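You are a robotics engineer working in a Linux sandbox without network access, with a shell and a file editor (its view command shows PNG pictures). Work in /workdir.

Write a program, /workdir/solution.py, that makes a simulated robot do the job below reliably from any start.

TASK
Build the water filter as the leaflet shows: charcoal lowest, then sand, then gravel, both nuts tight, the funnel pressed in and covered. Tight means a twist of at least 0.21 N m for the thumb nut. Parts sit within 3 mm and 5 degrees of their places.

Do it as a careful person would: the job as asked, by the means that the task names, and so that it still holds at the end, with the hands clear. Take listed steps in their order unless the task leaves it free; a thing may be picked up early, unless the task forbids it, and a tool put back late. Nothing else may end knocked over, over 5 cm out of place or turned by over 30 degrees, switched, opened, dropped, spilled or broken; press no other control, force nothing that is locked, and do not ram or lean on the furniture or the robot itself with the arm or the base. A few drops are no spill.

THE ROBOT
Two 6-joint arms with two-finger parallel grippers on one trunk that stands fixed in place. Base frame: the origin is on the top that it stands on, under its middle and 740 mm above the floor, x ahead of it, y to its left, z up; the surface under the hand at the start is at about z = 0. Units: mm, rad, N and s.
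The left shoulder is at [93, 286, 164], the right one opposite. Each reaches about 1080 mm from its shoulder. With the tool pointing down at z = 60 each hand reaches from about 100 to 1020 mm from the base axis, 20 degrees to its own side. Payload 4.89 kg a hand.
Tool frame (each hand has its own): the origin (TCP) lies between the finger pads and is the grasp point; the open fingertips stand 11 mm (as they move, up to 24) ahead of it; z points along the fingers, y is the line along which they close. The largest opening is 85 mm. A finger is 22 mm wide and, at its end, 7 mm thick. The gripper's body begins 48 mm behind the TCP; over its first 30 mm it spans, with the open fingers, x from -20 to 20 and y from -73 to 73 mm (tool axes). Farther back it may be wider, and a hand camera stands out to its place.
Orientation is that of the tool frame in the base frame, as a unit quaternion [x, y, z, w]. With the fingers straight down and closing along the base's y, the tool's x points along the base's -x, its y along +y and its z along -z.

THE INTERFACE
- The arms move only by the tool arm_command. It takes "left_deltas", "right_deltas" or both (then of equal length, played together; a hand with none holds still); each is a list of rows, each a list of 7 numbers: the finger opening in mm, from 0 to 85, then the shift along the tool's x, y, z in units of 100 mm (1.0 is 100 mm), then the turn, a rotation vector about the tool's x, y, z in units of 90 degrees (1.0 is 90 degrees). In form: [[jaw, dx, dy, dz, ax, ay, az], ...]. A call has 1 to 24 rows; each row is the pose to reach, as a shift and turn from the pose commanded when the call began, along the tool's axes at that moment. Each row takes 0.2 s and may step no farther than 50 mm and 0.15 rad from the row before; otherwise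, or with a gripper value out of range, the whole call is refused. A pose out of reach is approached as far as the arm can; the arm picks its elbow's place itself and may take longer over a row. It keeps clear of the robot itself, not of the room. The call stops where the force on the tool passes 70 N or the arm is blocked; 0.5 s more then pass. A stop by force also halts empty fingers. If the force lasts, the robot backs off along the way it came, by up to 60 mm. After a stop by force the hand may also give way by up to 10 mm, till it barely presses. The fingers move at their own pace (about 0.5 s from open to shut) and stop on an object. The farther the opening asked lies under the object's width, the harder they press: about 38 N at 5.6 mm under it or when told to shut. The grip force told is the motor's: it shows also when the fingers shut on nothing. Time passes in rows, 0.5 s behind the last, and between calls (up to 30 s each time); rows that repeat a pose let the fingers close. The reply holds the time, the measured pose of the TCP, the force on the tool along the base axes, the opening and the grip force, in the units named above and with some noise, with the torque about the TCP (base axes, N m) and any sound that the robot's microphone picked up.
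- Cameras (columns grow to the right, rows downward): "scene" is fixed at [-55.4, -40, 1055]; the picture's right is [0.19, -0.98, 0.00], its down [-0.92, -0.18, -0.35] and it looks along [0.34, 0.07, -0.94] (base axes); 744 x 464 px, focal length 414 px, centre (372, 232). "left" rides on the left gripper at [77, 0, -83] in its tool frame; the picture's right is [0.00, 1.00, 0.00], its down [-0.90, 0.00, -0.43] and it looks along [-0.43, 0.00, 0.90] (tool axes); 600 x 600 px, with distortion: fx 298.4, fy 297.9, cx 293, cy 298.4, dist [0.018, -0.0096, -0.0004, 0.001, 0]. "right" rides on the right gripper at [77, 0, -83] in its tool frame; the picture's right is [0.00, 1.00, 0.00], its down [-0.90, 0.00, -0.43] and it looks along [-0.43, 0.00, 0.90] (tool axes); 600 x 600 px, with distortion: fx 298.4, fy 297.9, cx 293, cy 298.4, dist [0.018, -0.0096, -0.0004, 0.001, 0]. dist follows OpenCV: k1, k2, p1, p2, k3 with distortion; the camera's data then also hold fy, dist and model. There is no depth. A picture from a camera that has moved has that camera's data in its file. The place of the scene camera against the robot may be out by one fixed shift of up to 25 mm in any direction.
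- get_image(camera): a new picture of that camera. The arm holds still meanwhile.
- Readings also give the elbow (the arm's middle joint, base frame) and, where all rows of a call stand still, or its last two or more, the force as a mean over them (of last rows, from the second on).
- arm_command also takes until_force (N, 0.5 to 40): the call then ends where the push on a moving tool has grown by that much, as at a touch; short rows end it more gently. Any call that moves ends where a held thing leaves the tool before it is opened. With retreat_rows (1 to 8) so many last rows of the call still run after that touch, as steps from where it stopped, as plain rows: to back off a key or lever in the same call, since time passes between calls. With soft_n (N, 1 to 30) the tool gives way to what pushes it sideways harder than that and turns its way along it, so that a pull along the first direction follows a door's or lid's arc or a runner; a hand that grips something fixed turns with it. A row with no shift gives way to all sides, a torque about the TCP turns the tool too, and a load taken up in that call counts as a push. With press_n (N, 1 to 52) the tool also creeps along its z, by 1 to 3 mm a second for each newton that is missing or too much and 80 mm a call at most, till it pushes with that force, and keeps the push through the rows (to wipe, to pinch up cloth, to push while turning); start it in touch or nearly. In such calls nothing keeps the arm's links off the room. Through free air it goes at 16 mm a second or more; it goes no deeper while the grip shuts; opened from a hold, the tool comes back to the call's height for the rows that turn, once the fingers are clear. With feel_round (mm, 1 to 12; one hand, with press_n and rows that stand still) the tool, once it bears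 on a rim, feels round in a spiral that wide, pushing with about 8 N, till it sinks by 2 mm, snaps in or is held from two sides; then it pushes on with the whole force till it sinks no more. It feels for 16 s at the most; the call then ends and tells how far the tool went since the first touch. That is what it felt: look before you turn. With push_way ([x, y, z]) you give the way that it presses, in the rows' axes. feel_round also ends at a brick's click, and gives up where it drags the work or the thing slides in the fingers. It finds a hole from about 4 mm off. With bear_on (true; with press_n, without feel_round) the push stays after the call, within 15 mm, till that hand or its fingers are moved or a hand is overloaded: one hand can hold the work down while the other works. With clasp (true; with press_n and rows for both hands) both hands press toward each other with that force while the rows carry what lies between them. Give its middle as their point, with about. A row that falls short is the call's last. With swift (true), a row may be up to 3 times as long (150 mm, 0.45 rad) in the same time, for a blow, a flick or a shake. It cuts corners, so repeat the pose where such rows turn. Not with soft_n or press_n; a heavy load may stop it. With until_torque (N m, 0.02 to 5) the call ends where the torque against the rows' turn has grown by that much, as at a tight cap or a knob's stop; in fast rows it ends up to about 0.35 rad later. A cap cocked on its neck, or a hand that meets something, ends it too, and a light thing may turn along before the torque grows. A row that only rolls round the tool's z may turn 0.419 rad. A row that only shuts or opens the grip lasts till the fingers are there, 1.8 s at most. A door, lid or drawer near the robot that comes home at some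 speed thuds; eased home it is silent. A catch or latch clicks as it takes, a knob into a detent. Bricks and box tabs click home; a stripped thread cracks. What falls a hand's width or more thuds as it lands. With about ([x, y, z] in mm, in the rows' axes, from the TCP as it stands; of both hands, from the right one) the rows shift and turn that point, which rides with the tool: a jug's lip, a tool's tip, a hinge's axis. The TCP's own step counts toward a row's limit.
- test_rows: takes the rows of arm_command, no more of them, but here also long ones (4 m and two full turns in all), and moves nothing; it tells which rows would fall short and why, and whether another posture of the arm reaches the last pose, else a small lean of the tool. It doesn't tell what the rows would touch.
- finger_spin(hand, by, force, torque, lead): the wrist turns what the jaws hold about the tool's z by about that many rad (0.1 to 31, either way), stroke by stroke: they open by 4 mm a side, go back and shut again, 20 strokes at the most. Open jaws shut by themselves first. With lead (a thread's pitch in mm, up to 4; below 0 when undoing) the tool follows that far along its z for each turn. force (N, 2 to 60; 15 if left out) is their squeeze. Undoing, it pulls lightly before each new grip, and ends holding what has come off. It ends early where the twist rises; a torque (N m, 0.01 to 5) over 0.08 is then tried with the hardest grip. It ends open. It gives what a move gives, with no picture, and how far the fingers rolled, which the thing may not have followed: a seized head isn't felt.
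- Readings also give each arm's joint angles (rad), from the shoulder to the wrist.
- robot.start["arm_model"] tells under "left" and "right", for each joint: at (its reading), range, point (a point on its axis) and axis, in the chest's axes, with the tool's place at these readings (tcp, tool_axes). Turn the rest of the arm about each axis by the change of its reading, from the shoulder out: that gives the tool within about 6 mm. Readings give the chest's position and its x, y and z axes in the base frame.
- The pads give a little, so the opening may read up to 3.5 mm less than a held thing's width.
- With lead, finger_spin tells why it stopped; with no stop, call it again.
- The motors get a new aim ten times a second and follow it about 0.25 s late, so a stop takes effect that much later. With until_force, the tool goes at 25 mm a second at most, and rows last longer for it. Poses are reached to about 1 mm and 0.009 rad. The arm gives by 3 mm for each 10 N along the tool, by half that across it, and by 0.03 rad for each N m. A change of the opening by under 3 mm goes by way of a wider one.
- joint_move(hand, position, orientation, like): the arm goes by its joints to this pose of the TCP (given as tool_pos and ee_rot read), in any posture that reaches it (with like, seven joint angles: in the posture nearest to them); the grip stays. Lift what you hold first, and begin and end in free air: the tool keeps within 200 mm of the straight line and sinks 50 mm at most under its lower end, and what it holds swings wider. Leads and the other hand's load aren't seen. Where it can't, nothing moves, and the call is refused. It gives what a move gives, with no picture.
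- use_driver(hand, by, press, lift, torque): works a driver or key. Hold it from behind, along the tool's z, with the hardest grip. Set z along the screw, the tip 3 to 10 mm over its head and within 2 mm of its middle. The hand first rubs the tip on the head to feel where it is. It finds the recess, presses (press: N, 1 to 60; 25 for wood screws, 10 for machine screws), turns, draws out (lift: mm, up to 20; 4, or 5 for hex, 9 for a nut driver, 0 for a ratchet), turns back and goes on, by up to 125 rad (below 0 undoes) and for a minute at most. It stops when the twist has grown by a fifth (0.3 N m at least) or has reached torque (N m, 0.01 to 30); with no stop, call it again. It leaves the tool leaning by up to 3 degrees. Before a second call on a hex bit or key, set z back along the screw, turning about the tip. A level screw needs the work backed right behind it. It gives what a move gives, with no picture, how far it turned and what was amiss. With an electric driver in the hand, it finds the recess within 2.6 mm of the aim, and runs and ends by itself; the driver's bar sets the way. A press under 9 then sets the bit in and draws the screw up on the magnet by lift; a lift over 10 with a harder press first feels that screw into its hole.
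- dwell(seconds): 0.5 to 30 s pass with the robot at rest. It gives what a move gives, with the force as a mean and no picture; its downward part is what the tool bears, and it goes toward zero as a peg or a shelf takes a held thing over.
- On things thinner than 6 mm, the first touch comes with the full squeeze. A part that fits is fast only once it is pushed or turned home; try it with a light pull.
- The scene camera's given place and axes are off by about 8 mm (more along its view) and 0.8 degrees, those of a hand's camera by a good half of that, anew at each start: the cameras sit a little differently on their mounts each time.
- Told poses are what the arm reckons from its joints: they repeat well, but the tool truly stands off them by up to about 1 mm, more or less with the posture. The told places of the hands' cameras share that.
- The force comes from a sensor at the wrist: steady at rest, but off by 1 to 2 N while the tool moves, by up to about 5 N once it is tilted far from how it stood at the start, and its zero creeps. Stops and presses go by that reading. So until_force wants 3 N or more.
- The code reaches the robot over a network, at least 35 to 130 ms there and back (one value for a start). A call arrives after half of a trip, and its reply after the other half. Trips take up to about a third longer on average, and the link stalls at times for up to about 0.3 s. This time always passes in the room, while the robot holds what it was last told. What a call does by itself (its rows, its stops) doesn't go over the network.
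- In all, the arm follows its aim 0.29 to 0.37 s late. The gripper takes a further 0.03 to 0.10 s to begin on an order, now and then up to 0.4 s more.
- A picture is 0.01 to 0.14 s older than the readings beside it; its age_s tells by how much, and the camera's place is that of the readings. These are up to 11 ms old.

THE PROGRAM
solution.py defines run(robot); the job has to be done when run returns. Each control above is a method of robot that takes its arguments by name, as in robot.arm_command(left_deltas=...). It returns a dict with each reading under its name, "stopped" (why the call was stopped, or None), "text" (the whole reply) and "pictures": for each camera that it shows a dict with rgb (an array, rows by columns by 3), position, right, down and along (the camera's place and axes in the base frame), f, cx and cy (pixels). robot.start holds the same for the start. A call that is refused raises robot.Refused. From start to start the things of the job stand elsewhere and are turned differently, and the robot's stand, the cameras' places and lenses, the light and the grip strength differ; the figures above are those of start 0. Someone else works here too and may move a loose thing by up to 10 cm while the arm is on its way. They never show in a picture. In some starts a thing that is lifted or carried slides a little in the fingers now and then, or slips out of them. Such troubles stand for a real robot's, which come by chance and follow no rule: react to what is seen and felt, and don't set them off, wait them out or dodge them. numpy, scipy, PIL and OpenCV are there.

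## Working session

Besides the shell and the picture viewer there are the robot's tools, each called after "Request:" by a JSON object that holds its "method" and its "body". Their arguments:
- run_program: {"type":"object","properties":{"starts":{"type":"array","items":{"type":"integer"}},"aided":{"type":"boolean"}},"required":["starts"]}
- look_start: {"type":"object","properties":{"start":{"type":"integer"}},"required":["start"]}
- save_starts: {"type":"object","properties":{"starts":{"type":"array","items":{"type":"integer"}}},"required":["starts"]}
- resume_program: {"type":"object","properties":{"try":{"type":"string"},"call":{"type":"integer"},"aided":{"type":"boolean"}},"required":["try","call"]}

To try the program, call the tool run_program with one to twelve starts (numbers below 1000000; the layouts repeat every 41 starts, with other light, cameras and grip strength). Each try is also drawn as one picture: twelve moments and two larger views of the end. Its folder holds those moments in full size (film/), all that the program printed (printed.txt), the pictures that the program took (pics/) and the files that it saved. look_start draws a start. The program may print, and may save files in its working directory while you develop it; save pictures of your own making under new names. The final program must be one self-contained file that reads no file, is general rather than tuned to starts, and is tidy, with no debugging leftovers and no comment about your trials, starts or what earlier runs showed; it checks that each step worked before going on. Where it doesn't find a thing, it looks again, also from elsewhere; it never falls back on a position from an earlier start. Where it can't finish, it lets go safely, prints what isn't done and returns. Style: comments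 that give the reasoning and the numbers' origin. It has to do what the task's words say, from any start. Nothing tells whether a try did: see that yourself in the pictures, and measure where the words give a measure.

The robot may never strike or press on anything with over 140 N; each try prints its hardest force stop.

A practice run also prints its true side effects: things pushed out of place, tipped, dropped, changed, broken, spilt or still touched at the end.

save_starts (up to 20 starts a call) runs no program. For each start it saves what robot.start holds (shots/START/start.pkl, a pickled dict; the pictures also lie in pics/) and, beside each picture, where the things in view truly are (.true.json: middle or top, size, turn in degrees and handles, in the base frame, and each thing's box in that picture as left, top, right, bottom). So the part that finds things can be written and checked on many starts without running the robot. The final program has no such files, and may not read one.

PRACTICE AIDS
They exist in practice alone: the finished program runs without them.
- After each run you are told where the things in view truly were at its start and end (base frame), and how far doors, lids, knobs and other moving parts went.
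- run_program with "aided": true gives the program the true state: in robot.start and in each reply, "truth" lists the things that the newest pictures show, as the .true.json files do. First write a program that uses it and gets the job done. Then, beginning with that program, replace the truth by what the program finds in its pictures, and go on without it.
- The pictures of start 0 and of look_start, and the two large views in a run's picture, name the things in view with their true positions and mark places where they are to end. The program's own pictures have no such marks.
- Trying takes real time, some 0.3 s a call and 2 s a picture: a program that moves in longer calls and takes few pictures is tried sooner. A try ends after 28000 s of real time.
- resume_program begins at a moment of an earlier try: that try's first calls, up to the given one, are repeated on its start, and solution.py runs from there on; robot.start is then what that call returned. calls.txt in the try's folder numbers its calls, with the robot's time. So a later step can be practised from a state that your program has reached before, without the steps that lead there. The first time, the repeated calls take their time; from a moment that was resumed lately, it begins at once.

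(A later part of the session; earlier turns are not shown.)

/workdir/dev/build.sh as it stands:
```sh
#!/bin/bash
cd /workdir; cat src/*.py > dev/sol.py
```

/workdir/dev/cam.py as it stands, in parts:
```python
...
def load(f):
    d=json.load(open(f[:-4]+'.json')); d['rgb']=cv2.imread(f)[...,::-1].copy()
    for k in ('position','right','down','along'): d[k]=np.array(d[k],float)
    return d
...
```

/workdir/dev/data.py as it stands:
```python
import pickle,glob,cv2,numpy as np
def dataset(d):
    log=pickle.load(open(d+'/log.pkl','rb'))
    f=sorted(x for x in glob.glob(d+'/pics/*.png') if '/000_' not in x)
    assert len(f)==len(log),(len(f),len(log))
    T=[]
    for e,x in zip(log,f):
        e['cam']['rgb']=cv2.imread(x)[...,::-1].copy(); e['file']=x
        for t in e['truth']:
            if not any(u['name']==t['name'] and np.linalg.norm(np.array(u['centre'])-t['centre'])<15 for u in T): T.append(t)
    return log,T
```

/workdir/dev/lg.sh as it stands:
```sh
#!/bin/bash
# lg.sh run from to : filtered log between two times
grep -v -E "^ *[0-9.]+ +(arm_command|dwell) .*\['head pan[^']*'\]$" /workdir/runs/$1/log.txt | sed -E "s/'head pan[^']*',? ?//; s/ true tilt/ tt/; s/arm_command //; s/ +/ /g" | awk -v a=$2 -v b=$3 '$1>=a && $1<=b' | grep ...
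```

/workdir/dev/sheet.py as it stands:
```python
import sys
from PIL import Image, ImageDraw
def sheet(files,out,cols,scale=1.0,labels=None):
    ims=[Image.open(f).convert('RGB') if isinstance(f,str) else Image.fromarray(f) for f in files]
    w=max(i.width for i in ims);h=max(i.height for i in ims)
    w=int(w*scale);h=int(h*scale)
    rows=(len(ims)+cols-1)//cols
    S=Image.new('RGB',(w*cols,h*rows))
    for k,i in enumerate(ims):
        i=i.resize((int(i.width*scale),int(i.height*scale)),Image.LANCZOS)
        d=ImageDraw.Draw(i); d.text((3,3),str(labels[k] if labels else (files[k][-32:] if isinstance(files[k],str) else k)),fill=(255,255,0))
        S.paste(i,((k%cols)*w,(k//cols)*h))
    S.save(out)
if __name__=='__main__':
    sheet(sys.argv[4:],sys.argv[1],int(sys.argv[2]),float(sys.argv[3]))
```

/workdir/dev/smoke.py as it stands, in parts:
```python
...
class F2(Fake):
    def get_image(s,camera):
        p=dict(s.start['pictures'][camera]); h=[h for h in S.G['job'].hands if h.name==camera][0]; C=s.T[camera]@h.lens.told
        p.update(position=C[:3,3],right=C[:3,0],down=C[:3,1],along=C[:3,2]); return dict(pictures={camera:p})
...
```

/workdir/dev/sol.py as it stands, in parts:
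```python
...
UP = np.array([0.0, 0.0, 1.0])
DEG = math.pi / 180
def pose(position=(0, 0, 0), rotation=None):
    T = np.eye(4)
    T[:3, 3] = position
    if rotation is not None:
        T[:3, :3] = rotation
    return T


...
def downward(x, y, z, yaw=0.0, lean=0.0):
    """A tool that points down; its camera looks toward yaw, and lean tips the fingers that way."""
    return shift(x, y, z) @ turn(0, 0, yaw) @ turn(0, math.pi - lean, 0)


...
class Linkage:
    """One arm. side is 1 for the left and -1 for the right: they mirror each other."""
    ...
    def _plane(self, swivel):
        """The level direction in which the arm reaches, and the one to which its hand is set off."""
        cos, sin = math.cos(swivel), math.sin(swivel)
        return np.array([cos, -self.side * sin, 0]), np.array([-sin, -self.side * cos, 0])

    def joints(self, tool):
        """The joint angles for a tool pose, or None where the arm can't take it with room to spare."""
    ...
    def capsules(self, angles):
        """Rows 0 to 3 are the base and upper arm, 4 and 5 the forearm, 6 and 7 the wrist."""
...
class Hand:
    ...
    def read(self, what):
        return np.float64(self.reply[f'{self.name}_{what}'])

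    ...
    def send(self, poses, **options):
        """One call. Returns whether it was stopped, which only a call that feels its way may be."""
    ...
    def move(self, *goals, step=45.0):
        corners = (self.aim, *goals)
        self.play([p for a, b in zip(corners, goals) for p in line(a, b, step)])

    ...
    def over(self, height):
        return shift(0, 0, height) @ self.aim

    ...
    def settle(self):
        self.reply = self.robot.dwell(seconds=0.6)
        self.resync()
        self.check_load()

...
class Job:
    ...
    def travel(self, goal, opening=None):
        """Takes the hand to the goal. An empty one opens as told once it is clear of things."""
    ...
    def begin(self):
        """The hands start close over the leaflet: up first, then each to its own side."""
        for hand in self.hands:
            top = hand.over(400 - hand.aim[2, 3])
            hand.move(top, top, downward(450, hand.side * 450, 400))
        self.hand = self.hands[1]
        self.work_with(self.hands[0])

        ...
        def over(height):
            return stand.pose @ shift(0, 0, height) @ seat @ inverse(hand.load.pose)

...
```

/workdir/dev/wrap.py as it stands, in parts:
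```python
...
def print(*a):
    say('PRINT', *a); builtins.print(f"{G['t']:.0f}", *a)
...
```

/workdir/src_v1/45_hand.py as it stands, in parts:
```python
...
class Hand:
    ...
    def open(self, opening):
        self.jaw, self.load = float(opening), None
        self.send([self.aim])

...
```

```bash
cd /workdir; dev/lg.sh 014_start7 880 1300 230
```

```text
 887.9 finger_spin {'force': 15, 'torque': 0.3} [333.6, -89.4, 232.7] F [0.6, -0.4, 0.8] w 44.4 roll -0.298 T [0.06, 0.08, 0.01] ['fingers rolled: 3.962', 'strokes: 4', 'stopped: the twist at the wrist rose to the torque asked for
 890.2 inspect:first nut pic 73
 891.4 stand 0.65 at [ 344.6 -143. 111.1] tilt 0.1 | err [-1.4 1. 0.1] tt 0 dyaw 0.4
 891.4 off [ 0.9 0.1 -0.9] first nut 0.67 at [332.7 -88.3 210.7] tilt 0.1 | err [-0.3 0.7 -1.3] tt 0
 891.4 grasp:second nut pic 74
 891.4 grip right w 30 spin -15 lean 0 tool lean 0 risk 0.1 prospect 26 cpu 0.7
 897.5 hover second nut 0.62 at [ 421.2 -397.2 7.5] tilt 0.0 | err [-0.8 0.8 -0.5] tt 0 moved [-0.3 0.5 0. ] [ 0. -0. 0.]
 905.1 shut 29.2 34.7 [ 420.9 -396.6 27.8] F [ 0.6 -0.2 1.1]
 907.2 insert:second nut pic 75
 907.2 route 279 to [ 357.6 -197.5 279. ] cpu 0.2
 911.8 load second nut 0.57 at [ 361.1 -195.4 255.9] tilt 3.8 | err [ 1.1 1.6 -3.1] tt 2 moved [-3.5 0.8 2.8] [-2.1 -3.4 -0. ]
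 911.8 slid? second nut 0.56 at [ 361. -195.4 255.9] tilt 4.3 | err [ 1. 1.6 -3.1] tt 2 moved [ 0. 0. -0.1] [-0.5 -0.3 0. ]
 911.8 stand 0.63 at [ 344.4 -143.1 111.6] tilt 0.1 | err [-1.6 0.9 0.6] tt 0 dyaw 0.3
 911.8 set_down:second nut pic 76
 911.8 route 279 to [268. 0.6 81. ] cpu 0.1
 923.5 {'until_force': 4} [268.1, 5.0, 41.3] F [0.7, -0.6, -0.1] w 29.2 ['the right forearm leant on something, up to 70 N', 'hardest press of base, trunk or arm so far: 70 N', 'stopped in row 14 (right hand): the arm was blocked 
 926.0 grasp:second nut pic 76
 926.0 grip right w 30 spin 45 lean 0 tool lean 0 risk 0.0 prospect 26 cpu 1.0
 932.5 hover second nut 0.63 at [267.3 5.1 7.5] tilt 0.0 | err [-0.7 1.1 -0.5] tt 0 moved [-1.7 5.5 -0. ] [-0. 0. -0.]
 939.0 {'until_force': 4} [268.1, 5.8, 28.8] F [0.6, -0.8, 0.6] w 43.2 ['the right forearm leant on something, up to 12 N', 'hardest press of base, trunk or arm so far: 70 N']
 940.8 {} [267.3, 5.5, 28.8] F [0.2, -0.8, 3.5] w 28.8 ['the right forearm leant on something, up to 14 N', 'hardest press of base, trunk or arm so far: 70 N']
 940.8 shut 28.8 34.1 [267.3 5.5 28.8] F [ 0.2 -0.8 3.5]
 943.0 {'until_force': 10} [267.0, 5.4, 62.4] F [-0.2, -0.6, -0.4] w 28.8 ['the right forearm leant on something, up to 8 N', 'hardest press of base, trunk or arm so far: 70 N']
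 943.0 insert:second nut pic 77
 943.0 route 280 to [ 357.3 -197.6 279. ] cpu 0.1
 948.0 load second nut 0.55 at [ 356.7 -196.1 254.8] tilt 2.8 | err [ 0.7 1.9 -2.2] tt 1 moved [-0. 1. 3.2] [-1.4 -2.3 -0. ]
 948.0 slid? second nut 0.53 at [ 357.3 -195.8 253.9] tilt 3.7 | err [ 1.3 2.2 -3.1] tt 1 moved [-0.7 0.1 0.9] [-0.7 -0.7 0. ]
 948.0 stand 0.62 at [ 344.7 -142.8 111.5] tilt 0.2 | err [-1.3 1.2 0.5] tt 0 dyaw 0.4
 948.0 set_down:second nut pic 78
 948.0 route 278 to [271. 0.4 81.2] cpu 0.1
 958.3 {'until_force': 4} [272.1, 1.6, 29.8] F [0.1, -0.2, 0.3] w 28.8 ['the right forearm leant on something, up to 19 N', 'hardest press of base, trunk or arm so far: 70 N', 'stopped in row 13 (right hand): TOUCH']
 959.4 {} [271.1, 1.2, 29.5] F [0.3, 0.0, 0.8] w 43.2 ['the right forearm leant on something, up to 13 N', 'hardest press of base, trunk or arm so far: 70 N']
 960.9 {} [271.7, 2.4, 74.0] F [0.0, -0.6, 0.1] w 43.2 ['the right forearm leant on something, up to 6 N', 'hardest press of base, trunk or arm so far: 70 N']
 960.9 grasp:second nut pic 78
 960.9 grip right w 30 spin 45 lean 0 tool lean 0 risk 0.0 prospect 26 cpu 1.0
 965.6 hover second nut 0.64 at [270.2 -0.4 7.5] tilt 0.0 | err [-0.8 0.6 -0.5] tt 0 moved [ 0.1 -0.4 -0. ] [-0. 0. 0.]
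 972.1 {'until_force': 4} [270.6, -0.2, 29.2] F [0.6, -0.2, 1.3] w 44.4 ['the right forearm leant on something, up to 10 N', 'hardest press of base, trunk or arm so far: 70 N']
 973.9 {} [270.6, -0.4, 29.0] F [-0.6, -0.7, 3.3] w 28.8 ['the right forearm leant on something, up to 12 N', 'hardest press of base, trunk or arm so far: 70 N']
 973.9 shut 28.8 34.6 [270.6 -0.4 29. ] F [-0.6 -0.7 3.3]
 976.2 {'until_force': 10} [270.3, -1.2, 63.5] F [0.0, -0.4, -0.3] w 28.8 ['the right forearm leant on something, up to 9 N', 'hardest press of base, trunk or arm so far: 70 N']
 976.2 insert:second nut pic 79
 976.2 route 280 to [ 357.7 -197.3 279. ] cpu 0.1
 981.1 load second nut 0.55 at [ 358.8 -195.8 255.4] tilt 2.6 | err [ 0.8 1.2 -2.6] tt 0 moved [-0.7 1. 3.6] [-1.3 -2.4 -0. ]
 981.1 slid? second nut 0.53 at [ 359. -195.8 255.1] tilt 2.6 | err [ 1. 1.2 -2.9] tt 0 moved [-0.2 -0.1 0.3] [ 0.4 -0.2 -0. ]
 981.1 stand 0.63 at [ 344.9 -142.9 111.6] tilt 0.2 | err [-1.1 1.1 0.6] tt 0 dyaw 0.4
 981.1 set_down:second nut pic 80
 981.1 route 279 to [270.5 -0.1 81.6] cpu 0.1
 991.0 {'until_force': 4} [269.9, -0.5, 29.3] F [0.6, -0.1, 1.7] w 28.8 ['hardest press of base, trunk or arm so far: 70 N', 'stopped in row 11 (right hand): TOUCH']
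 993.5 grasp:second nut pic 80
 993.5 grip right w 30 spin 45 lean 0 tool lean 0 risk 0.0 prospect 26 cpu 1.0
 998.3 hover second nut 0.63 at [268.3 -1.7 7.5] tilt 0.0 | err [-1.7 0.3 -0.5] tt 0 moved [ 2.4 -0. -0. ] [-0. 0. -0.]
1005.9 {} [268.5, -1.3, 28.2] F [0.9, 0.0, 1.0] w 28.8 ['the right forearm leant on something, up to 7 N', 'hardest press of base, trunk or arm so far: 70 N']
1005.9 shut 28.8 34.8 [268.5 -1.3 28.2] F [0.9 0. 1. ]
1008.2 insert:second nut pic 81
1008.2 route 280 to [ 357.9 -197.4 279. ] cpu 0.2
1013.2 load second nut 0.52 at [ 359.1 -196.3 256.9] tilt 2.1 | err [ 0.1 1.7 -2.1] tt 1 moved [-0.8 0.9 1.8] [-1.7 -1.4 0. ]
1013.2 slid? second nut 0.53 at [ 360.3 -195.9 255.3] tilt 3.2 | err [ 1.3 2.1 -3.7] tt 1 moved [-1.3 0.1 1.6] [ 0.2 -1.5 -0. ]
1013.2 stand 0.64 at [ 344.8 -143. 111.5] tilt 0.1 | err [-1.2 1. 0.5] tt 0 dyaw 0.4
1016.9 load second nut 0.55 at [ 358.3 -196.4 238.3] tilt 0.8 | err [ 0.3 1.6 -2.7] tt 2 moved [-0.5 0. 0.7] [ 0.4 -0.6 -0. ]
1016.9 slid? second nut 0.54 at [ 358.9 -196.2 237.5] tilt 1.3 | err [ 0.9 1.8 -3.5] tt 2 moved [-0.6 0.1 0.8] [-0.5 -0.6 0. ]
1016.9 stand 0.61 at [ 344.7 -142.8 111.3] tilt 0.2 | err [-1.3 1.2 0.3] tt 0 dyaw 0.4
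1020.6 {'until_force': 4} [358.9, -197.8, 248.3] F [1.7, -0.5, -0.4] w 28.8 ['hardest press of base, trunk or arm so far: 70 N', 'stopped in row 7 (right hand): TOUCH']
1038.9 {'press_n': 8, 'feel_round': 4} [358.5, -203.7, 238.9] F [-5.1, 0.2, 9.2] w 28.8 ['the right tool went since the first touch: [-0.4, -5.8, -1.0]', 'hardest press of base, trunk or arm so far: 70 N']
1042.1 {'until_force': 5} [358.6, -203.7, 238.9] F [-0.3, -0.2, 0.9] w 28.8 ['hardest press of base, trunk or arm so far: 70 N', 'stopped in row 3 (right hand): TOUCH']
1042.1 lower True height -3.7
1042.1 tighten:second nut pic 83
1107.0 finger_spin {'force': 15, 'torque': 0.3} [358.5, -203.9, 232.7] F [0.1, -0.2, 0.3] w 44.0 roll 2.697 T [0.03, 0.0, 0.01] ['hardest press of base, trunk or arm so far: 70 N', 'fingers rolled: 18.326', 'strokes: 7']
1168.0 finger_spin {'force': 15, 'torque': 0.3} [358.6, -204.1, 229.1] F [0.3, -0.3, 1.2] w 44.0 roll 2.688 T [0.03, 0.0, 0.0] ['hardest press of base, trunk or arm so far: 70 N', 'fingers rolled: 15.708', 'strokes: 6']
1203.3 finger_spin {'force': 15, 'torque': 0.3} [357.8, -205.1, 232.9] F [0.2, -0.4, 0.2] w 44.4 roll -0.424 T [0.04, 0.02, -0.01] ['hardest press of base, trunk or arm so far: 70 N', 'fingers rolled: 3.962', 'strokes: 4', 'stoppe
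1205.7 inspect:second nut pic 83
1206.9 PRINT second nut: the stand is not to be seen
1206.9 survey:second nut pic 84
1280.8 PRINT second nut: the stand is not to be seen
1280.8 survey:second nut pic 96
```

View /workdir/runs/014_start7/film/08_947s.png

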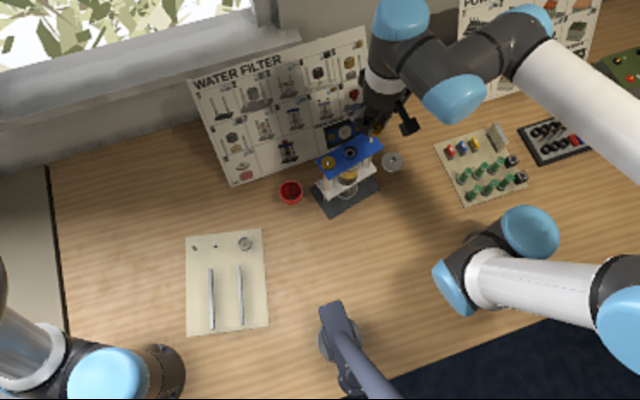

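```bash
cd /workdir/dev; cat > t11.py <<'E'
from tools import *
np.set_printoptions(precision=0,suppress=True,linewidth=200)
for run,st,hand,side,p in (('014_start7',7,'right',-1,(268.1,5,41.3)),('014_start7',7,'right',-1,(267,5.4,62.4)),('014_start25',25,'left',1,(302.6,-154.4,51.7))):
    d=pickle.load(open(f'/workdir/shots/{st}/start.pkl','rb'))
    lk=Linkage(d['arm_model'][hand],d['chest position'],side)
    q=lk.joints(downward(*p,0)); print(run,lk.base,q.round(2).tolist()); C=lk.capsules(q); print(C[2:])
    log=pickle.load(open(f'/workdir/runs/{run}/log.pkl','rb'))
    T={t['name']:t for e in log for t in e['truth']}
    for n in ('leaflet','filter stand'):
        t=T[n]; print(n,t['centre'],t['size'],t['yaw'])
    print([ (n,t['centre'],t['size']) for n,t in T.items() if t['size'][2]>130])
E
python3 t11.py; cd ..; dev/lg.sh 014_start25 1600 1660 200; sed -n 1,5p runs/014_start7/calls.txt; grep -n " 92[0-9]\.[0-9]" runs/014_start7/calls.txt | cut -c1-300
```

```text
014_start7 [  60. -420.  164.] [0.83, 0.23, 2.2, 2.42, 1.57, 0.83]
[[ -42. -327.  164.   23. -256.  578.   50.]
 [ 105. -331.  578.   16. -250.  578.   55.]
 [ 119. -345.  578.  294. -155.  283.   40.]
 [ 309. -168.  283.  200.  -69.  283.   40.]
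 [ 194.  -76.  283.  275.   12.  283.   40.]
 [ 268.    5.  303.  268.    5.  183.   40.]]
leaflet [552.0, -70.0, 133.0] [420.0, 193.0, 265.0] -87.0
filter stand [351.0, -149.0, 111.0] [160.0, 100.0, 223.0] -83.0
[('filter stand', [351.0, -149.0, 111.0], [160.0, 100.0, 223.0]), ('leaflet', [552.0, -70.0, 133.0], [420.0, 193.0, 265.0])]
014_start7 [  60. -420.  164.] [0.83, 0.18, 2.18, 2.36, 1.57, 0.83]
[[ -42. -327.  164.   10. -270.  582.   50.]
 [  92. -345.  582.    3. -264.  582.   55.]
 [ 107. -358.  582.  293. -154.  304.   40.]
 [ 308. -168.  304.  200.  -68.  304.   40.]
 [ 193.  -76.  304.  274.   13.  304.   40.]
 [ 267.    5.  324.  267.    5.  204.   40.]]
leaflet [552.0, -70.0, 133.0] [420.0, 193.0, 265.0] -87.0
filter stand [351.0, -149.0, 111.0] [160.0, 100.0, 223.0] -83.0
[('filter stand', [351.0, -149.0, 111.0], [160.0, 100.0, 223.0]), ('leaflet', [552.0, -70.0, 133.0], [420.0, 193.0, 265.0])]
014_start25 [ 60. 420. 164.] [0.95, 0.5, 1.75, 2.24, 1.57, 0.95]
[[ -52.  340.  164.   64.  175.  538.   50.]
 [ 155.  239.  538.   57.  170.  538.   55.]
 [ 171.  251.  538.  348.    1.  294.   40.]
 [ 365.   12.  294.  245.  -73.  294.   40.]
 [ 239.  -65.  294.  308. -163.  294.   40.]
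 [ 303. -154.  314.  303. -154.  194.   40.]]
leaflet [603.0, -27.0, 133.0] [420.0, 193.0, 265.0] -90.0
filter stand [323.0, -29.0, 111.0] [160.0, 100.0, 223.0] -176.0
[('filter stand', [323.0, -29.0, 111.0], [160.0, 100.0, 223.0]), ('leaflet', [603.0, -27.0, 133.0], [420.0, 193.0, 265.0])]
1602.8 load top plate 0.51 at [319.8 -31.3 238.6] tilt 2.3 | err [-1.2 -2.3 -4.4] tt 1 dyaw 1.2 moved [-0.9 0.3 2.1] [-2.1 0.2 -0.7]
1602.8 slid? top plate 0.53 at [319.7 -31.1 239.3] tilt 2.3 | err [-1.3 -2.1 -3.7] tt 1 dyaw 1.2 moved [ 0.2 -0.2 -0.6] [ 0.1 0.3 -0. ]
1602.8 stand 0.54 at [320. -27.6 111.5] tilt 0.2 | err [-2. -0.6 0.5] tt 0 dyaw 0.5
1610.5 {'until_force': 5} [321.7, -27.6, 227.7] F [-0.5, 0.4, 0.9] w 32.9 ['stopped in row 12 (left hand): TOUCH']
1610.5 lower True height -3.1
1613.1 inspect:top plate pic 164
1614.3 stand 0.59 at [320.1 -27.7 111.8] tilt 0.2 | err [-1.9 -0.7 0.8] tt 0 dyaw 0.6
1614.3 off [-0.3 -0.3 -1.4] top plate 0.59 at [319.9 -28.3 204.5] tilt 0.8 | err [-1.1 -1.3 -1.5] tt 0 dyaw 0.6
1614.3 grasp:first nut pic 165
1614.3 grip left w 30 spin -60 lean 0 tool lean 0 risk 0.0 prospect 26 cpu 0.6
1620.7 hover first nut 0.59 at [ 318.4 -332.2 7.5] tilt 0.0 | err [-0.6 -0.2 -0.5] tt 0 moved [ 1.9 -0.7 -0. ] [-0. -0. 0.]
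1628.3 shut 28.8 33.4 [ 318.6 -333.7 28.6] F [-0.6 0.2 0.5]
1630.6 insert:first nut pic 166
1630.6 route 279 to [375.9 -22.3 279. ] cpu 0.1
1635.5 load first nut 0.43 at [376. -24.1 254.1] tilt 2.5 | err [ 1. -2.1 -2.9] tt 1 moved [-1.5 -0.8 3.5] [-0. 2.6 -0. ]
1635.5 slid? first nut 0.39 at [381.1 -27.7 247.8] tilt 4.9 | err [ 6.1 -5.7 -9.2] tt 1 moved [-6.2 0.4 6.3] [ 0.6 -7.4 0. ]
1635.5 stand 0.60 at [320.3 -27.9 110.9] tilt 0.1 | err [-1.7 -0.9 -0.1] tt 0 dyaw 0.3
1635.5 set_down:first nut pic 167
1635.5 route 278 to [ 301.9 -152. 81.4] cpu 0.2
1649.3 {'until_force': 4} [302.6, -154.4, 51.7] F [-0.1, 0.3, -0.8] w 28.8 ['the left forearm leant on something, up to 80 N', 'hardest press of base, trunk or arm so far: 80 N', 'stopped in row 11 (l
1651.9 grasp:first nut pic 167
1651.9 grip right w 30 spin 180 lean 0 tool lean 0 risk 0.0 prospect 26 cpu 0.7
1 3.5 s arm_command
2 5.4 s arm_command
3 10.2 s arm_command
4 11.7 s arm_command
5 16.2 s arm_command
382:382 923.5 s arm_command
383:383 924.5 s arm_command
384:384 926.0 s arm_command
385:385 928.2 s arm_command
```

```bash
cd /workdir; dev/lg.sh 014_start25 1650 1720 170 | grep -E "stand|inspect|PRINT|lower"; cat dev/exp4.py | head -40; python3 - <<'E'
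import pickle
for r in ('014_start7','014_start25'):
    log=pickle.load(open(f'/workdir/runs/{r}/log.pkl','rb')); last=None
    for e in log:
        for t in e['truth']:
            if t['name']=='filter stand':
                k=(tuple(t['centre']),t['yaw'])
                if k!=last: print(r,e['t'],e['tag'],k)
                last=k
    print(sorted({t['name'] for e in log for t in e['truth']}))
E
```

```text
1695.7 stand 0.70 at [322.4 -28.6 111.8] tilt 0.1 | err [ 0.4 -1.6 0.8] tt 0 dyaw -0.1
1699.7 stand 0.66 at [321.9 -28.3 111.6] tilt 0.1 | err [-0.1 -1.3 0.6] tt 0 dyaw 0.0
1708.5 lower True height -1.0
def run(robot):
    import time
    W=World(robot); L=W.L; R=W.R; log=[]; rng=np.random.default_rng(0)
    for A in (L,R): A.go([*A.p[:2],400])
    def park(phi,r=300,z=450):
        for a in np.linspace(park.phi,phi,max(2,int(abs(phi-park.phi)/20)+1))[1:]:
            a=math.radians(a); u=np.array([math.cos(a),-math.sin(a),0]); n=np.array([math.sin(a),math.cos(a),0])
            R.go(np.array([60,-420,z])+r*u+134*n,down(-a))
        park.phi=phi; print(phi,W.last['right_joint angles'],W.last['right_elbow'])
    park.phi=0; park(40,380)
    L.go([330,150,400],hold=3)
    def test(p,yaw,pitch,tag,jaw=70):
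        Rm=down(yaw,pitch); mid=down(yaw/2)
        poses=[(L.p,mid,jaw),(np.array([330,150,400.]),down(yaw),jaw),(p+[0,0,200]-60*Rm[:,2],Rm,jaw),(p,Rm,jaw)]
        try: t=robot.test_rows(left_deltas=L.rows(poses))['text']
        except robot.Refused as e: t='REF '+str(e)
        log.append((tag,p,Rm,t,W.last['right_joint angles']))
    for i in range(330):
        r=rng.uniform(120,270); a=math.radians(rng.uniform(-110,0))
        test(np.array([60+r*math.cos(a),420+r*math.sin(a),rng.uniform(20,50)]),math.radians(rng.uniform(-178,110)),rng.choice([0,0,rng.uniform(-0.7,0.7)]),'own')
    for i in range(200):
        test(np.array([rng.uniform(20,170),rng.uniform(-140,140),rng.choice([rng.uniform(20,50),rng.uniform(50,350)])]),math.radians(rng.uniform(-178,100)),rng.choice([0,0,rng.uniform(-0.6,0.6)]),'post')
    L.go([330,0,400],hold=3)
    for phi in (40,150):
        park(phi,300,500)
        for i in range(130):
            r=rng.uniform(100,230); a=math.radians(rng.uniform(-10,110))
            test(np.array([60+r*math.cos(a),-420+r*math.sin(a),rng.uniform(20,50)]),math.radians(rng.uniform(-178,100)),rng.choice([0,0,rng.uniform(-0.6,0.6)]),'other%d'%phi)
    robot.get_image(camera='scene')
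    # settling
    L.go([330,200,300])
    for i in range(5): print(W.last['time_s'],L.pos()); W.last=robot.dwell(seconds=0.5)
    L.go([300,0,400],down(-1.5,0.9)); L.look()
    for i in range(5): W.last=robot.dwell(seconds=0.5); print(W.last['time_s'],L.pos())
    pickle.dump(log,open('log.pkl','wb'))
014_start7 18.9 survey:cup ((347.0, -144.0, 111.0), -77.0)
014_start7 891.4 inspect:first nut ((346.0, -144.0, 111.0), -77.0)
014_start7 1206.9 inspect:second nut ((351.0, -149.0, 111.0), -83.0)
['battery cell', 'blue fuse', 'charcoal cartridge', 'filter stand', 'funnel', 'funnel lid', 'gravel cartridge', 'leaflet', 'parts holder', 'red fuse', 'sand cartridge', 'spacer sleeve', 'spout plate', 'steel cup', 'thumb nut', 'top plate', 'yellow fuse']
014_start25 18.9 survey:cup ((318.0, -28.0, 111.0), -169.0)
014_start25 598.8 inspect:first sleeve ((322.0, -27.0, 111.0), -175.0)
014_start25 1872.5 inspect:first nut ((323.0, -27.0, 111.0), -175.0)
014_start25 2155.9 inspect:second nut ((322.0, -27.0, 111.0), -175.0)
014_start25 2204.3 inspect:funnel ((322.0, -28.0, 111.0), -175.0)
014_start25 2392.0 inspect:lid ((323.0, -29.0, 111.0), -176.0)
['battery cell', 'blue fuse', 'charcoal cartridge', 'filter stand', 'finned charger', 'funnel', 'funnel lid', 'gravel cartridge', 'leaflet', 'parts holder', 'red fuse', 'sand cartridge', 'spacer sleeve', 'spout plate', 'steel cup', 'thumb nut', 'top plate', 'yellow fuse']
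```

View /workdir/runs/014_start25/film.png

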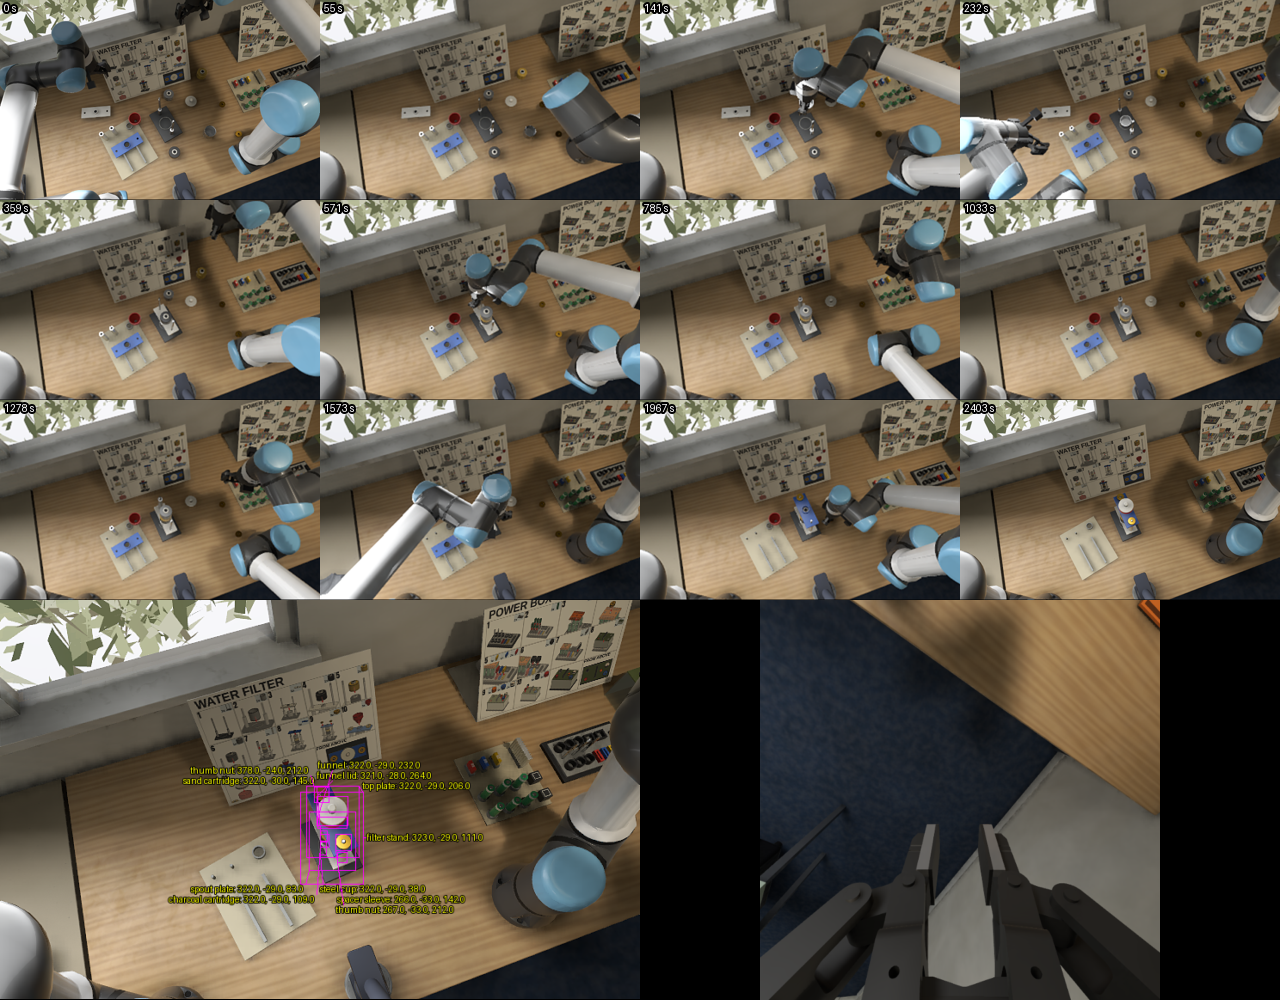

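```bash
cd /workdir; cat > dev/exp5.py <<'E'

import pickle
def run(robot):
    job=Job(robot); job.begin(); h=job.hand; lk=h.linkage; out=[]
    def rods():
        r=robot.get_image(camera='left'); T=[t for t in r.get('truth',[]) if t['name']=='filter stand'] or [t for t in robot.get_image(camera='scene')['truth'] if t['name']=='filter stand']
        if not T: return out[-1]['rods']
        t=T[0]; a=t['yaw']*DEG; return [np.array([t['centre'][0]+s*56*math.cos(a),t['centre'][1]+s*56*math.sin(a),223]) for s in (1,-1)]
    t=[t for t in robot.start['truth'] if t['name']=='filter stand'][0]; a=t['yaw']*DEG
    R=[np.array([t['centre'][0]+s*56*math.cos(a),t['centre'][1]+s*56*math.sin(a),223]) for s in (1,-1)]
    def place(end,lean):
        d=end-lk.base; sw=-math.atan2(d[1],d[0]); ahead,inward=lk._plane(sw)
        link=ahead*math.cos(lean)+UP*math.sin(lean); f=ahead*math.sin(lean)-UP*math.cos(lean)
        return pose(end+134*inward+100*link+242*f,np.stack([-link,np.cross(f,-link),f],1)),ahead,inward
    first=True
    for b,a in [(0,0),(0,-40),(0,40),(-30,0),(30,0),(30,-40),(30,40),(-30,-40),(-30,40),(60,0),(-55,0),(0,-80),(0,65)]:
        rod=min(R,key=lambda r:r[0]); _,ahead,inward=place(rod,0)
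        end=rod-a*ahead-b*inward+UP*125
        T=place(end,45*DEG)[0]
        if first: job.travel(T); first=False
        else: h.move(T)
        for k in range(40):
            h.aim=h.aim; 
            try: h.send([h.over(-3)])
            except Setback: pass
            if 'leant' in h.reply['text'] or h.reply['stopped']: break
        h.settle() if False else None
        txt=[l for l in h.reply['text'].split('\n') if 'leant' in l or 'stopped' in l]
        out.append(dict(a=a,b=b,q=h.read('joint angles'),rods=R,txt=txt,p=h.read('tool_pos')))
        print(b,a,'height',125-3*(k+1),txt)
        h.move(T)
        tr=[t for t in robot.get_image(camera='scene')['truth'] if t['name']=='filter stand']
        if tr:
            t=tr[0]; y=t['yaw']*DEG; R=[np.array([t['centre'][0]+s*56*math.cos(y),t['centre'][1]+s*56*math.sin(y),223]) for s in (1,-1)]
    pickle.dump(out,open('log.pkl','wb'))
E
dev/build.sh; cat dev/sol.py dev/exp5.py > solution.py
```

```text
(no output)
```

Request:
{"method": "run_program", "body": {"starts": [25], "aided": true}}

```text
start 25: the program ran to its end; ended at 409 s after 440 calls; force stops 0; side effects: none; picture: runs/015_start25/film.png
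truly, at the start (base frame, mm): filter stand middle [318.0, -28.0, 111.0], turned -169.0 degrees; steel cup middle [206.0, -208.0, 26.0], turned -93.0 degrees; spacer sleeve middle [339.0, 264.0, 59.0], turned -77.0 degrees; spacer sleeve middle [350.0, 215.0, 59.0], turned -77.0 degrees; spout plate middle [487.0, 283.0, 12.0], turned -104.0 degrees; top plate middle [276.0, 178.0, 27.0], turned -77.0 degrees; charcoal cartridge middle [172.0, -19.0, 22.0], turned 15.0 degrees; sand cartridge middle [512.0, -300.0, 22.0], turned -123.0 degrees; gravel cartridge middle [453.0, -92.0, 22.0], turned -25.0 degrees; funnel lid middle [388.0, -190.0, 14.0], turned -5.0 degrees; thumb nut middle [319.0, -332.0, 8.0], turned 133.0 degrees; thumb nut middle [155.0, -342.0, 8.0], turned -97.0 degrees; funnel middle [378.0, 108.0, 31.0], turned -173.0 degrees; leaflet middle [603.0, -27.0, 133.0], turned -90.0 degrees; parts holder middle [271.0, 177.0, 14.0], turned -77.0 degrees; red fuse middle [397.0, -440.0, 23.0], turned -90.0 degrees
truly, at the end (base frame, mm): filter stand middle [318.0, -28.0, 111.0], turned -169.0 degrees; spacer sleeve middle [339.0, 264.0, 59.0], turned -77.0 degrees; spacer sleeve middle [350.0, 215.0, 59.0], turned -77.0 degrees; spout plate middle [487.0, 283.0, 12.0], turned -104.0 degrees; charcoal cartridge middle [172.0, -19.0, 22.0], turned 15.0 degrees; sand cartridge middle [512.0, -300.0, 22.0], turned -123.0 degrees; gravel cartridge middle [453.0, -92.0, 22.0], turned -25.0 degrees; funnel lid middle [388.0, -190.0, 14.0], turned -5.0 degrees; thumb nut middle [155.0, -342.0, 8.0], turned -97.0 degrees; funnel middle [378.0, 108.0, 31.0], turned -173.0 degrees; battery cell middle [267.0, -440.0, 38.0], turned -90.0 degrees;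 battery cell middle [317.0, -440.0, 38.0], turned -90.0 degrees; battery cell middle [267.0, -485.0, 38.0], turned -90.0 degrees; battery cell middle [317.0, -485.0, 38.0], turned -90.0 degrees; red fuse middle [397.0, -440.0, 23.0], turned -90.0 degrees; battery cell middle [267.0, -530.0, 38.0], turned -90.0 degrees
0 0 height 62 ['the left forearm leant on something, up to 9 N']
0 -40 height 41 ['the left forearm leant on something, up to 8 N']
0 40 height 53 ['the left forearm leant on something, up to 15 N']
-30 0 height 47 ['the left forearm leant on something, up to 6 N']
30 0 height 53 ['the left forearm leant on something, up to 24 N']
30 -40 height 29 ['the left forearm leant on something, up to 27 N']
30 40 height 47 ['the left forearm leant on something, up to 8 N']
-30 -40 height 23 ['the left forearm leant on something, up to 6 N']
-30 40 height 32 ['the left forearm leant on something, up to 15 N']
60 0 height 29 ['the left forearm leant on something, up to 6 N']
-55 0 height 5 []
0 -80 height 5 []
0 65 height 14 ['the left forearm leant on something, up to 9 N']
```

```bash
cd /workdir; python3 - <<'E'
s=open('dev/exp5.py').read()
s=s.replace("for b,a in [(0,0),(0,-40),(0,40),(-30,0),(30,0),(30,-40),(30,40),(-30,-40),(-30,40),(60,0),(-55,0),(0,-80),(0,65)]:",
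 "for b,a,lean,top in [(134,0,45,90),(134,-35,45,90),(134,35,45,90),(95,0,45,90),(170,0,45,90),(134,0,30,90),(134,-35,30,90),(134,71,-45,170),(134,105,-45,170),(170,71,-45,170),(100,71,-45,170),(134,130,-20,130)]:")
s=s.replace("UP*125","UP*top").replace("place(end,45*DEG)","place(end,lean*DEG)").replace("125-3*(k+1)","top-3*(k+1),lean").replace("range(40)","range(28)")
s=s.replace("if first: job.travel(T); first=False","if first or lean!=was: job.travel(T); first=False").replace("        for k in range(28)","        was=lean\n        for k in range(28)")
s=s.replace("rod=min(R,key=lambda r:r[0])","rod=(min if lean>0 else max)(R,key=lambda r:r[0])")
open('dev/exp5.py','w').write(s)
E
cat dev/sol.py dev/exp5.py > solution.py
```

```text
(no output)
```

Request:
{"method": "run_program", "body": {"starts": [25], "aided": true}}

```text
start 25: the program crashed; ended at 233 s after 210 calls; force stops 1, the hardest at 70 N; side effects: none; picture: runs/016_start25/film.png
truly, at the start (base frame, mm): filter stand middle [318.0, -28.0, 111.0], turned -169.0 degrees; steel cup middle [206.0, -208.0, 26.0], turned -93.0 degrees; spacer sleeve middle [339.0, 264.0, 59.0], turned -77.0 degrees; spacer sleeve middle [350.0, 215.0, 59.0], turned -77.0 degrees; spout plate middle [487.0, 283.0, 12.0], turned -104.0 degrees; top plate middle [276.0, 178.0, 27.0], turned -77.0 degrees; charcoal cartridge middle [172.0, -19.0, 22.0], turned 15.0 degrees; sand cartridge middle [512.0, -300.0, 22.0], turned -123.0 degrees; gravel cartridge middle [453.0, -92.0, 22.0], turned -25.0 degrees; funnel lid middle [388.0, -190.0, 14.0], turned -5.0 degrees; thumb nut middle [319.0, -332.0, 8.0], turned 133.0 degrees; thumb nut middle [155.0, -342.0, 8.0], turned -97.0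 degrees; funnel middle [378.0, 108.0, 31.0], turned -173.0 degrees; leaflet middle [603.0, -27.0, 133.0], turned -90.0 degrees; parts holder middle [271.0, 177.0, 14.0], turned -77.0 degrees; red fuse middle [397.0, -440.0, 23.0], turned -90.0 degrees
truly, at the end (base frame, mm): filter stand middle [321.0, -30.0, 111.0], turned -167.0 degrees; steel cup middle [206.0, -208.0, 26.0], turned -93.0 degrees; spacer sleeve middle [339.0, 264.0, 59.0], turned -77.0 degrees; spacer sleeve middle [350.0, 215.0, 59.0], turned -77.0 degrees; spout plate middle [487.0, 283.0, 12.0], turned -104.0 degrees; top plate middle [276.0, 178.0, 27.0], turned -77.0 degrees; charcoal cartridge middle [172.0, -19.0, 22.0], turned 15.0 degrees; sand cartridge middle [512.0, -300.0, 22.0], turned -123.0 degrees; gravel cartridge middle [453.0, -92.0, 22.0], turned -25.0 degrees; funnel lid middle [388.0, -190.0, 14.0], turned -5.0 degrees; thumb nut middle [319.0, -332.0, 8.0], turned 133.0 degrees; thumb nut middle [155.0, -342.0, 8.0], turned -97.0 degrees; funnel middle [378.0, 108.0, 31.0], turned -173.0 degrees; parts holder middle [271.0, 177.0, 14.0], turned -77.0 degrees; leaflet middle [603.0, -27.0, 133.0], turned -90.0 degrees
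134 0 height 57 45 ['the left forearm leant on something, up to 21 N']
134 -35 height 57 45 ['the left forearm leant on something, up to 12 N']
134 35 height 54 45 ['the left forearm leant on something, up to 16 N']
95 0 height 57 45 ['the left forearm leant on something, up to 6 N']
170 0 height 33 45 ['the left forearm leant on something, up to 19 N']
134 0 height 57 30 ['the left forearm leant on something, up to 18 N']
134 -35 height 54 30 ['the left forearm leant on something, up to 21 N']
134 71 height 131 -45 ['stopped in row 1 (left hand): the force on the tool passed its limit at 70 N (the readings are from after the stop); the commanded pose is now the measured one']
134 105 height 122 -45 ['the left wrist leant on something, up to 20 N']
170 71 height 86 -45 []
100 71 height 113 -45 ['the left wrist leant on something, up to 45 N']
Traceback (most recent call last):
  File "solution.py", line 1735, in run
    if first or lean!=was: job.travel(T); first=False
                           ~~~~~~~~~~^^^
  File "solution.py", line 1350, in travel
    raise Setback('the hand met something on its way down')
<run_path>.Setback: the hand met something on its way down
```

```bash
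cd /workdir; for s in 0 2 18 21 34 3 16 23 25 28 35; do echo "== $s"; cut -c1-110 runs/014_start$s/printed.txt | head -12; done
```

```text
== 0
1116 The filter is built.
== 2
1330 The filter is built.
== 18
1235 The filter is built.
== 21
1275 The filter is built.
== 34
1071 The filter is built.
== 3
244 spout plate: it left the fingers
632 first sleeve: nothing bears it in its seat
791 first sleeve: out of reach
792 first sleeve: out of reach
793 first sleeve: out of reach
795 first sleeve: out of reach
796 first sleeve: out of reach
797 first sleeve: out of reach
799 first sleeve: out of reach
800 first sleeve: out of reach
808 The arms stay where they are: out of reach
808 Not done: first sleeve, second sleeve, top plate, first nut, second nut, funnel, lid
== 16
207 spout plate: there is no free way
207 spout plate: there is no free way
207 spout plate: there is no free way
207 spout plate: there is no free way
207 spout plate: there is no free way
207 spout plate: there is no free way
207 spout plate: there is no free way
207 spout plate: there is no free way
207 spout plate: there is no free way
224 Not done: spout plate, charcoal, sand, gravel, first sleeve, second sleeve, top plate, first nut, second n
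== 23
486 second sleeve: nothing bears it in its seat
624 second sleeve: it left the fingers
768 second sleeve: the fingers did not get hold of it
876 second sleeve: the hand met something on its way down
975 second sleeve: stopped in row 3 (right hand): the arm was blocked (hand on something outside); the command
1100 second sleeve: there is no free way
1194 second sleeve: there is no free way
1352 second sleeve: the fingers did not get hold of it
1495 second sleeve: the fingers did not get hold of it
1505 Not done: second sleeve, top plate, first nut, second nut, funnel, lid
== 25
147 cup: it left the fingers
357 sand: it left the fingers
599 first sleeve: the stand is not to be seen
736 first sleeve: it does not stay in one place
840 first sleeve: it is not where it was
988 first sleeve: it does not stay in one place
1141 first sleeve: it is not where it was
1265 first sleeve: the fingers did not get hold of it
1421 first sleeve: the fingers did not get hold of it
2231 lid: it does not lie in the fingers as it should
2403 The filter is built.
== 28
145 cup: it left the fingers
346 sand: it left the fingers
517 sand: it is not to be seen
696 sand: it is not to be seen
876 sand: it is not to be seen
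1055 sand: it is not to be seen
1232 sand: it is not to be seen
1408 sand: it is not to be seen
1585 sand: it is not to be seen
1765 sand: it is not to be seen
1794 Not done: sand, gravel, first sleeve, second sleeve, top plate, first nut, second nut, funnel, lid
== 35
153 cup: it left the fingers
258 cup: it is not where it was
442 cup: it left the fingers
443 cup: stopped in row 2 (left hand): the held thing left the tool; the commanded pose is now the measured on
742 cup: it is not where it was
894 Not done: cup, spout plate, charcoal, sand, gravel, first sleeve, second sleeve, top plate, first nut, sec
```

```bash
cd /workdir; grep -h -B4 -A1 "left the tool\|left the fingers" runs/014_start*/log.txt | grep -v "PRINT.*stopped" | sed -E "s/'head pan[^']*',? ?//; s/ true tilt/ tt/; s/arm_command //; s/ +/ /g" | cut -c1-170
```

```text
 610.5 hover second sleeve 0.55 at [334.9 20.4 11.9] tilt 92.6 | err [ 1.9 -0.6 2.9] tt 90 moved [ 0.6 -3.1 -0. ] [ 0. 0. -0.]
 618.2 shut 18.8 30.8 [339. 32.2 30.1] F [ 2.8 -0.6 1.4]
 620.5 insert:second sleeve pic 53
 620.5 route 320 to [ 224.7 -179.2 316.5] cpu 0.2
 624.5 {} [294.7, -140.4, 312.2] F [1.3, 0.6, -0.3] w 0.0 ['heard: thud', 'stopped in row 16 (right hand): the held thing left the tool']
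 624.5 PRINT second sleeve: it left the fingers
 624.5 survey:second sleeve pic 53
--
 137.3 route 298 to [318.2 -28.6 297.5] cpu 0.1
 141.8 load cup 0.55 at [318.7 -28.2 277.2] tilt 0.1 | err [ 0.7 -0.2 0.2] tt 0 moved [-1.1 -1.1 -0. ] [ 0. -0.1 -0. ]
 141.8 slid? cup 0.56 at [318.6 -28.7 277.6] tilt 0.4 | err [ 0.6 -0.7 0.6] tt 0 moved [ 0.4 -0.1 -0.4] [0.2 0.2 0. ]
 141.8 stand 0.75 at [318.7 -29. 111.8] tilt 0.1 | err [ 0.7 -1. 0.8] tt 0 dyaw -0.4
 146.7 {'until_force': 4} [317.6, -28.9, 221.4] F [-0.1, 0.5, -0.8] w 0.0 ['heard: thud', 'stopped in row 15 (right hand): the held thing left the tool']
 146.7 PRINT cup: it left the fingers
 146.7 survey:cup pic 14
--
 322.4 grip right w 52 spin 45 lean 0 tool lean 0 risk 0.0 prospect 26 cpu 0.7
 345.8 hover sand 0.76 at [ 513. -301.4 21.4] tilt 0.0 | err [ 1. -1.4 -0.6] tt 0 moved [-0.4 -0.2 -0. ] [ 0. 0. -0.]
 354.0 shut 51.1 33.8 [ 513.6 -301.8 30.7] F [ 0. -0.2 -1. ]
 357.0 {'until_force': 10} [513.9, -301.8, 66.8] F [-0.5, 0.6, 0.0] w 0.0 ['stopped in row 8 (right hand): TOUCH']
 357.0 PRINT sand: it left the fingers
 357.0 survey:sand pic 36
--
 136.3 route 298 to [197.9 -68.1 297.5] cpu 0.3
 141.5 load cup 0.56 at [199.3 -67.7 275.5] tilt 0.4 | err [ 0.3 0.3 -1.5] tt 0 moved [-1.4 0. 1.6] [ 0.1 0.3 -0. ]
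 141.5 slid? cup 0.58 at [199.3 -67.7 275.3] tilt 0.5 | err [ 0.3 0.3 -1.7] tt 0 moved [-0. 0. 0.2] [-0. 0.2 0. ]
 141.5 stand 0.80 at [198.3 -68.1 111.8] tilt 0.1 | err [-0.7 -1.1 0.8] tt 0 dyaw -0.2
 145.4 {'until_force': 4} [196.9, -67.7, 252.8] F [-0.1, -0.5, 0.0] w 0.0 ['heard: thud', 'stopped in row 10 (right hand): the held thing left the tool']
 145.4 PRINT cup: it left the fingers
 145.4 survey:cup pic 14
--
 325.5 grasp:sand pic 34
 325.5 grip left w 52 spin -150 lean 15 tool lean 15 risk 0.0 prospect 26 cpu 2.0
 334.8 hover sand 0.62 at [ 191.2 -345.4 21.4] tilt 0.0 | err [ 0.2 0.6 -0.6] tt 0 moved [ 1.5 -0.7 -0.4] [-0. 0. 0.]
 343.4 shut 51.2 24.4 [ 193.6 -344. 30.5] F [ 0. 0.7 -0.2]
 346.1 PRINT sand: it left the fingers
 346.1 survey:sand pic 35
--
 225.8 grip right w 24 spin 45 lean 0 tool lean 0 risk 0.0 prospect 26 cpu 0.8
 232.1 hover spout plate 0.79 at [ 509.3 -296.7 11.8] tilt 0.0 | err [-0.7 1.3 -0.2] tt 0 dyaw -0.2 moved [ 0.5 0.4 -0. ] [-0. -0. -0.]
 239.6 {'until_force': 4} [509.3, -296.0, 39.7] F [0.4, 0.6, 1.6] w 38.4 ['stopped in row 11 (right hand): TOUCH']
 241.7 shut 23.9 40.0 [ 509.1 -295.9 42. ] F [0.6 0.2 1.2]
 244.5 {'until_force': 10} [509.0, -295.8, 76.1] F [1.0, 0.0, -0.4] w 0.0 ['stopped in row 8 (right hand): the held thing left the tool']
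 244.5 PRINT spout plate: it left the fingers
 244.5 survey:spout plate pic 19
--
 138.8 hover cup 0.63 at [ 97.2 -178. 26. ] tilt 0.0 | err [-0.8 0. 0. ] tt 0 moved [ 0.7 -0.9 0. ] [ 0. 0. -0.]
 147.3 shut 53.3 27.7 [ 97.5 -177.9 46.8] F [-0.5 -0.4 0.2]
 149.4 insert:cup pic 13
 149.4 route 298 to [333.1 -36. 297.5] cpu 0.1
 153.2 {} [332.8, -35.6, 297.7] F [-0.3, -0.5, -0.2] w 0.0 ['heard: thud', 'stopped in row 13 (left hand): the held thing left the tool']
 153.2 PRINT cup: it left the fingers
 153.2 survey:cup pic 13
--
 423.0 grasp:cup pic 40
 423.0 grip left w 54 spin 150 lean 0 tool lean 0 risk 0.0 prospect 26 cpu 0.7
 431.2 hover cup 0.34 at [428.4 69.6 26. ] tilt 0.0 | err [-1.6 0.6 0. ] tt 180 moved [ 1.2 -1.2 0. ] [-0. -0. 0.]
 439.6 shut 53.9 27.6 [428.2 69.3 46.7] F [-0.4 -0.6 0.3]
 441.9 PRINT cup: it left the fingers
 441.9 survey:cup pic 41
 442.9 {} [429.2, 69.2, 91.2] F [-0.3, -1.1, 0.2] w 0.0 ['stopped in row 2 (left hand): the held thing left the tool']
 442.9 survey:cup pic 41
--
 354.3 grip left w 52 spin -45 lean 0 tool lean 0 risk 0.0 prospect 26 cpu 0.7
 360.8 hover sand 0.76 at [238.1 2.3 21.4] tilt 0.0 | err [ 0.1 1.3 -0.6] tt 0 moved [-0.9 1.6 0. ] [ 0. 0. -0.]
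 369.2 shut 51.2 33.7 [238.2 2.2 30.9] F [0.7 0.1 0.2]
 371.9 {'until_force': 10} [238.5, 2.3, 66.9] F [-0.8, 1.0, 3.1] w 0.0 ['stopped in row 7 (left hand): TOUCH']
 371.9 PRINT sand: it left the fingers
 371.9 survey:sand pic 38
 373.0 {} [239.1, 1.6, 79.1] F [0.1, 0.5, 0.4] w 0.0 ['stopped in row 2 (left hand): the held thing left the tool']
 373.0 survey:sand pic 38
```

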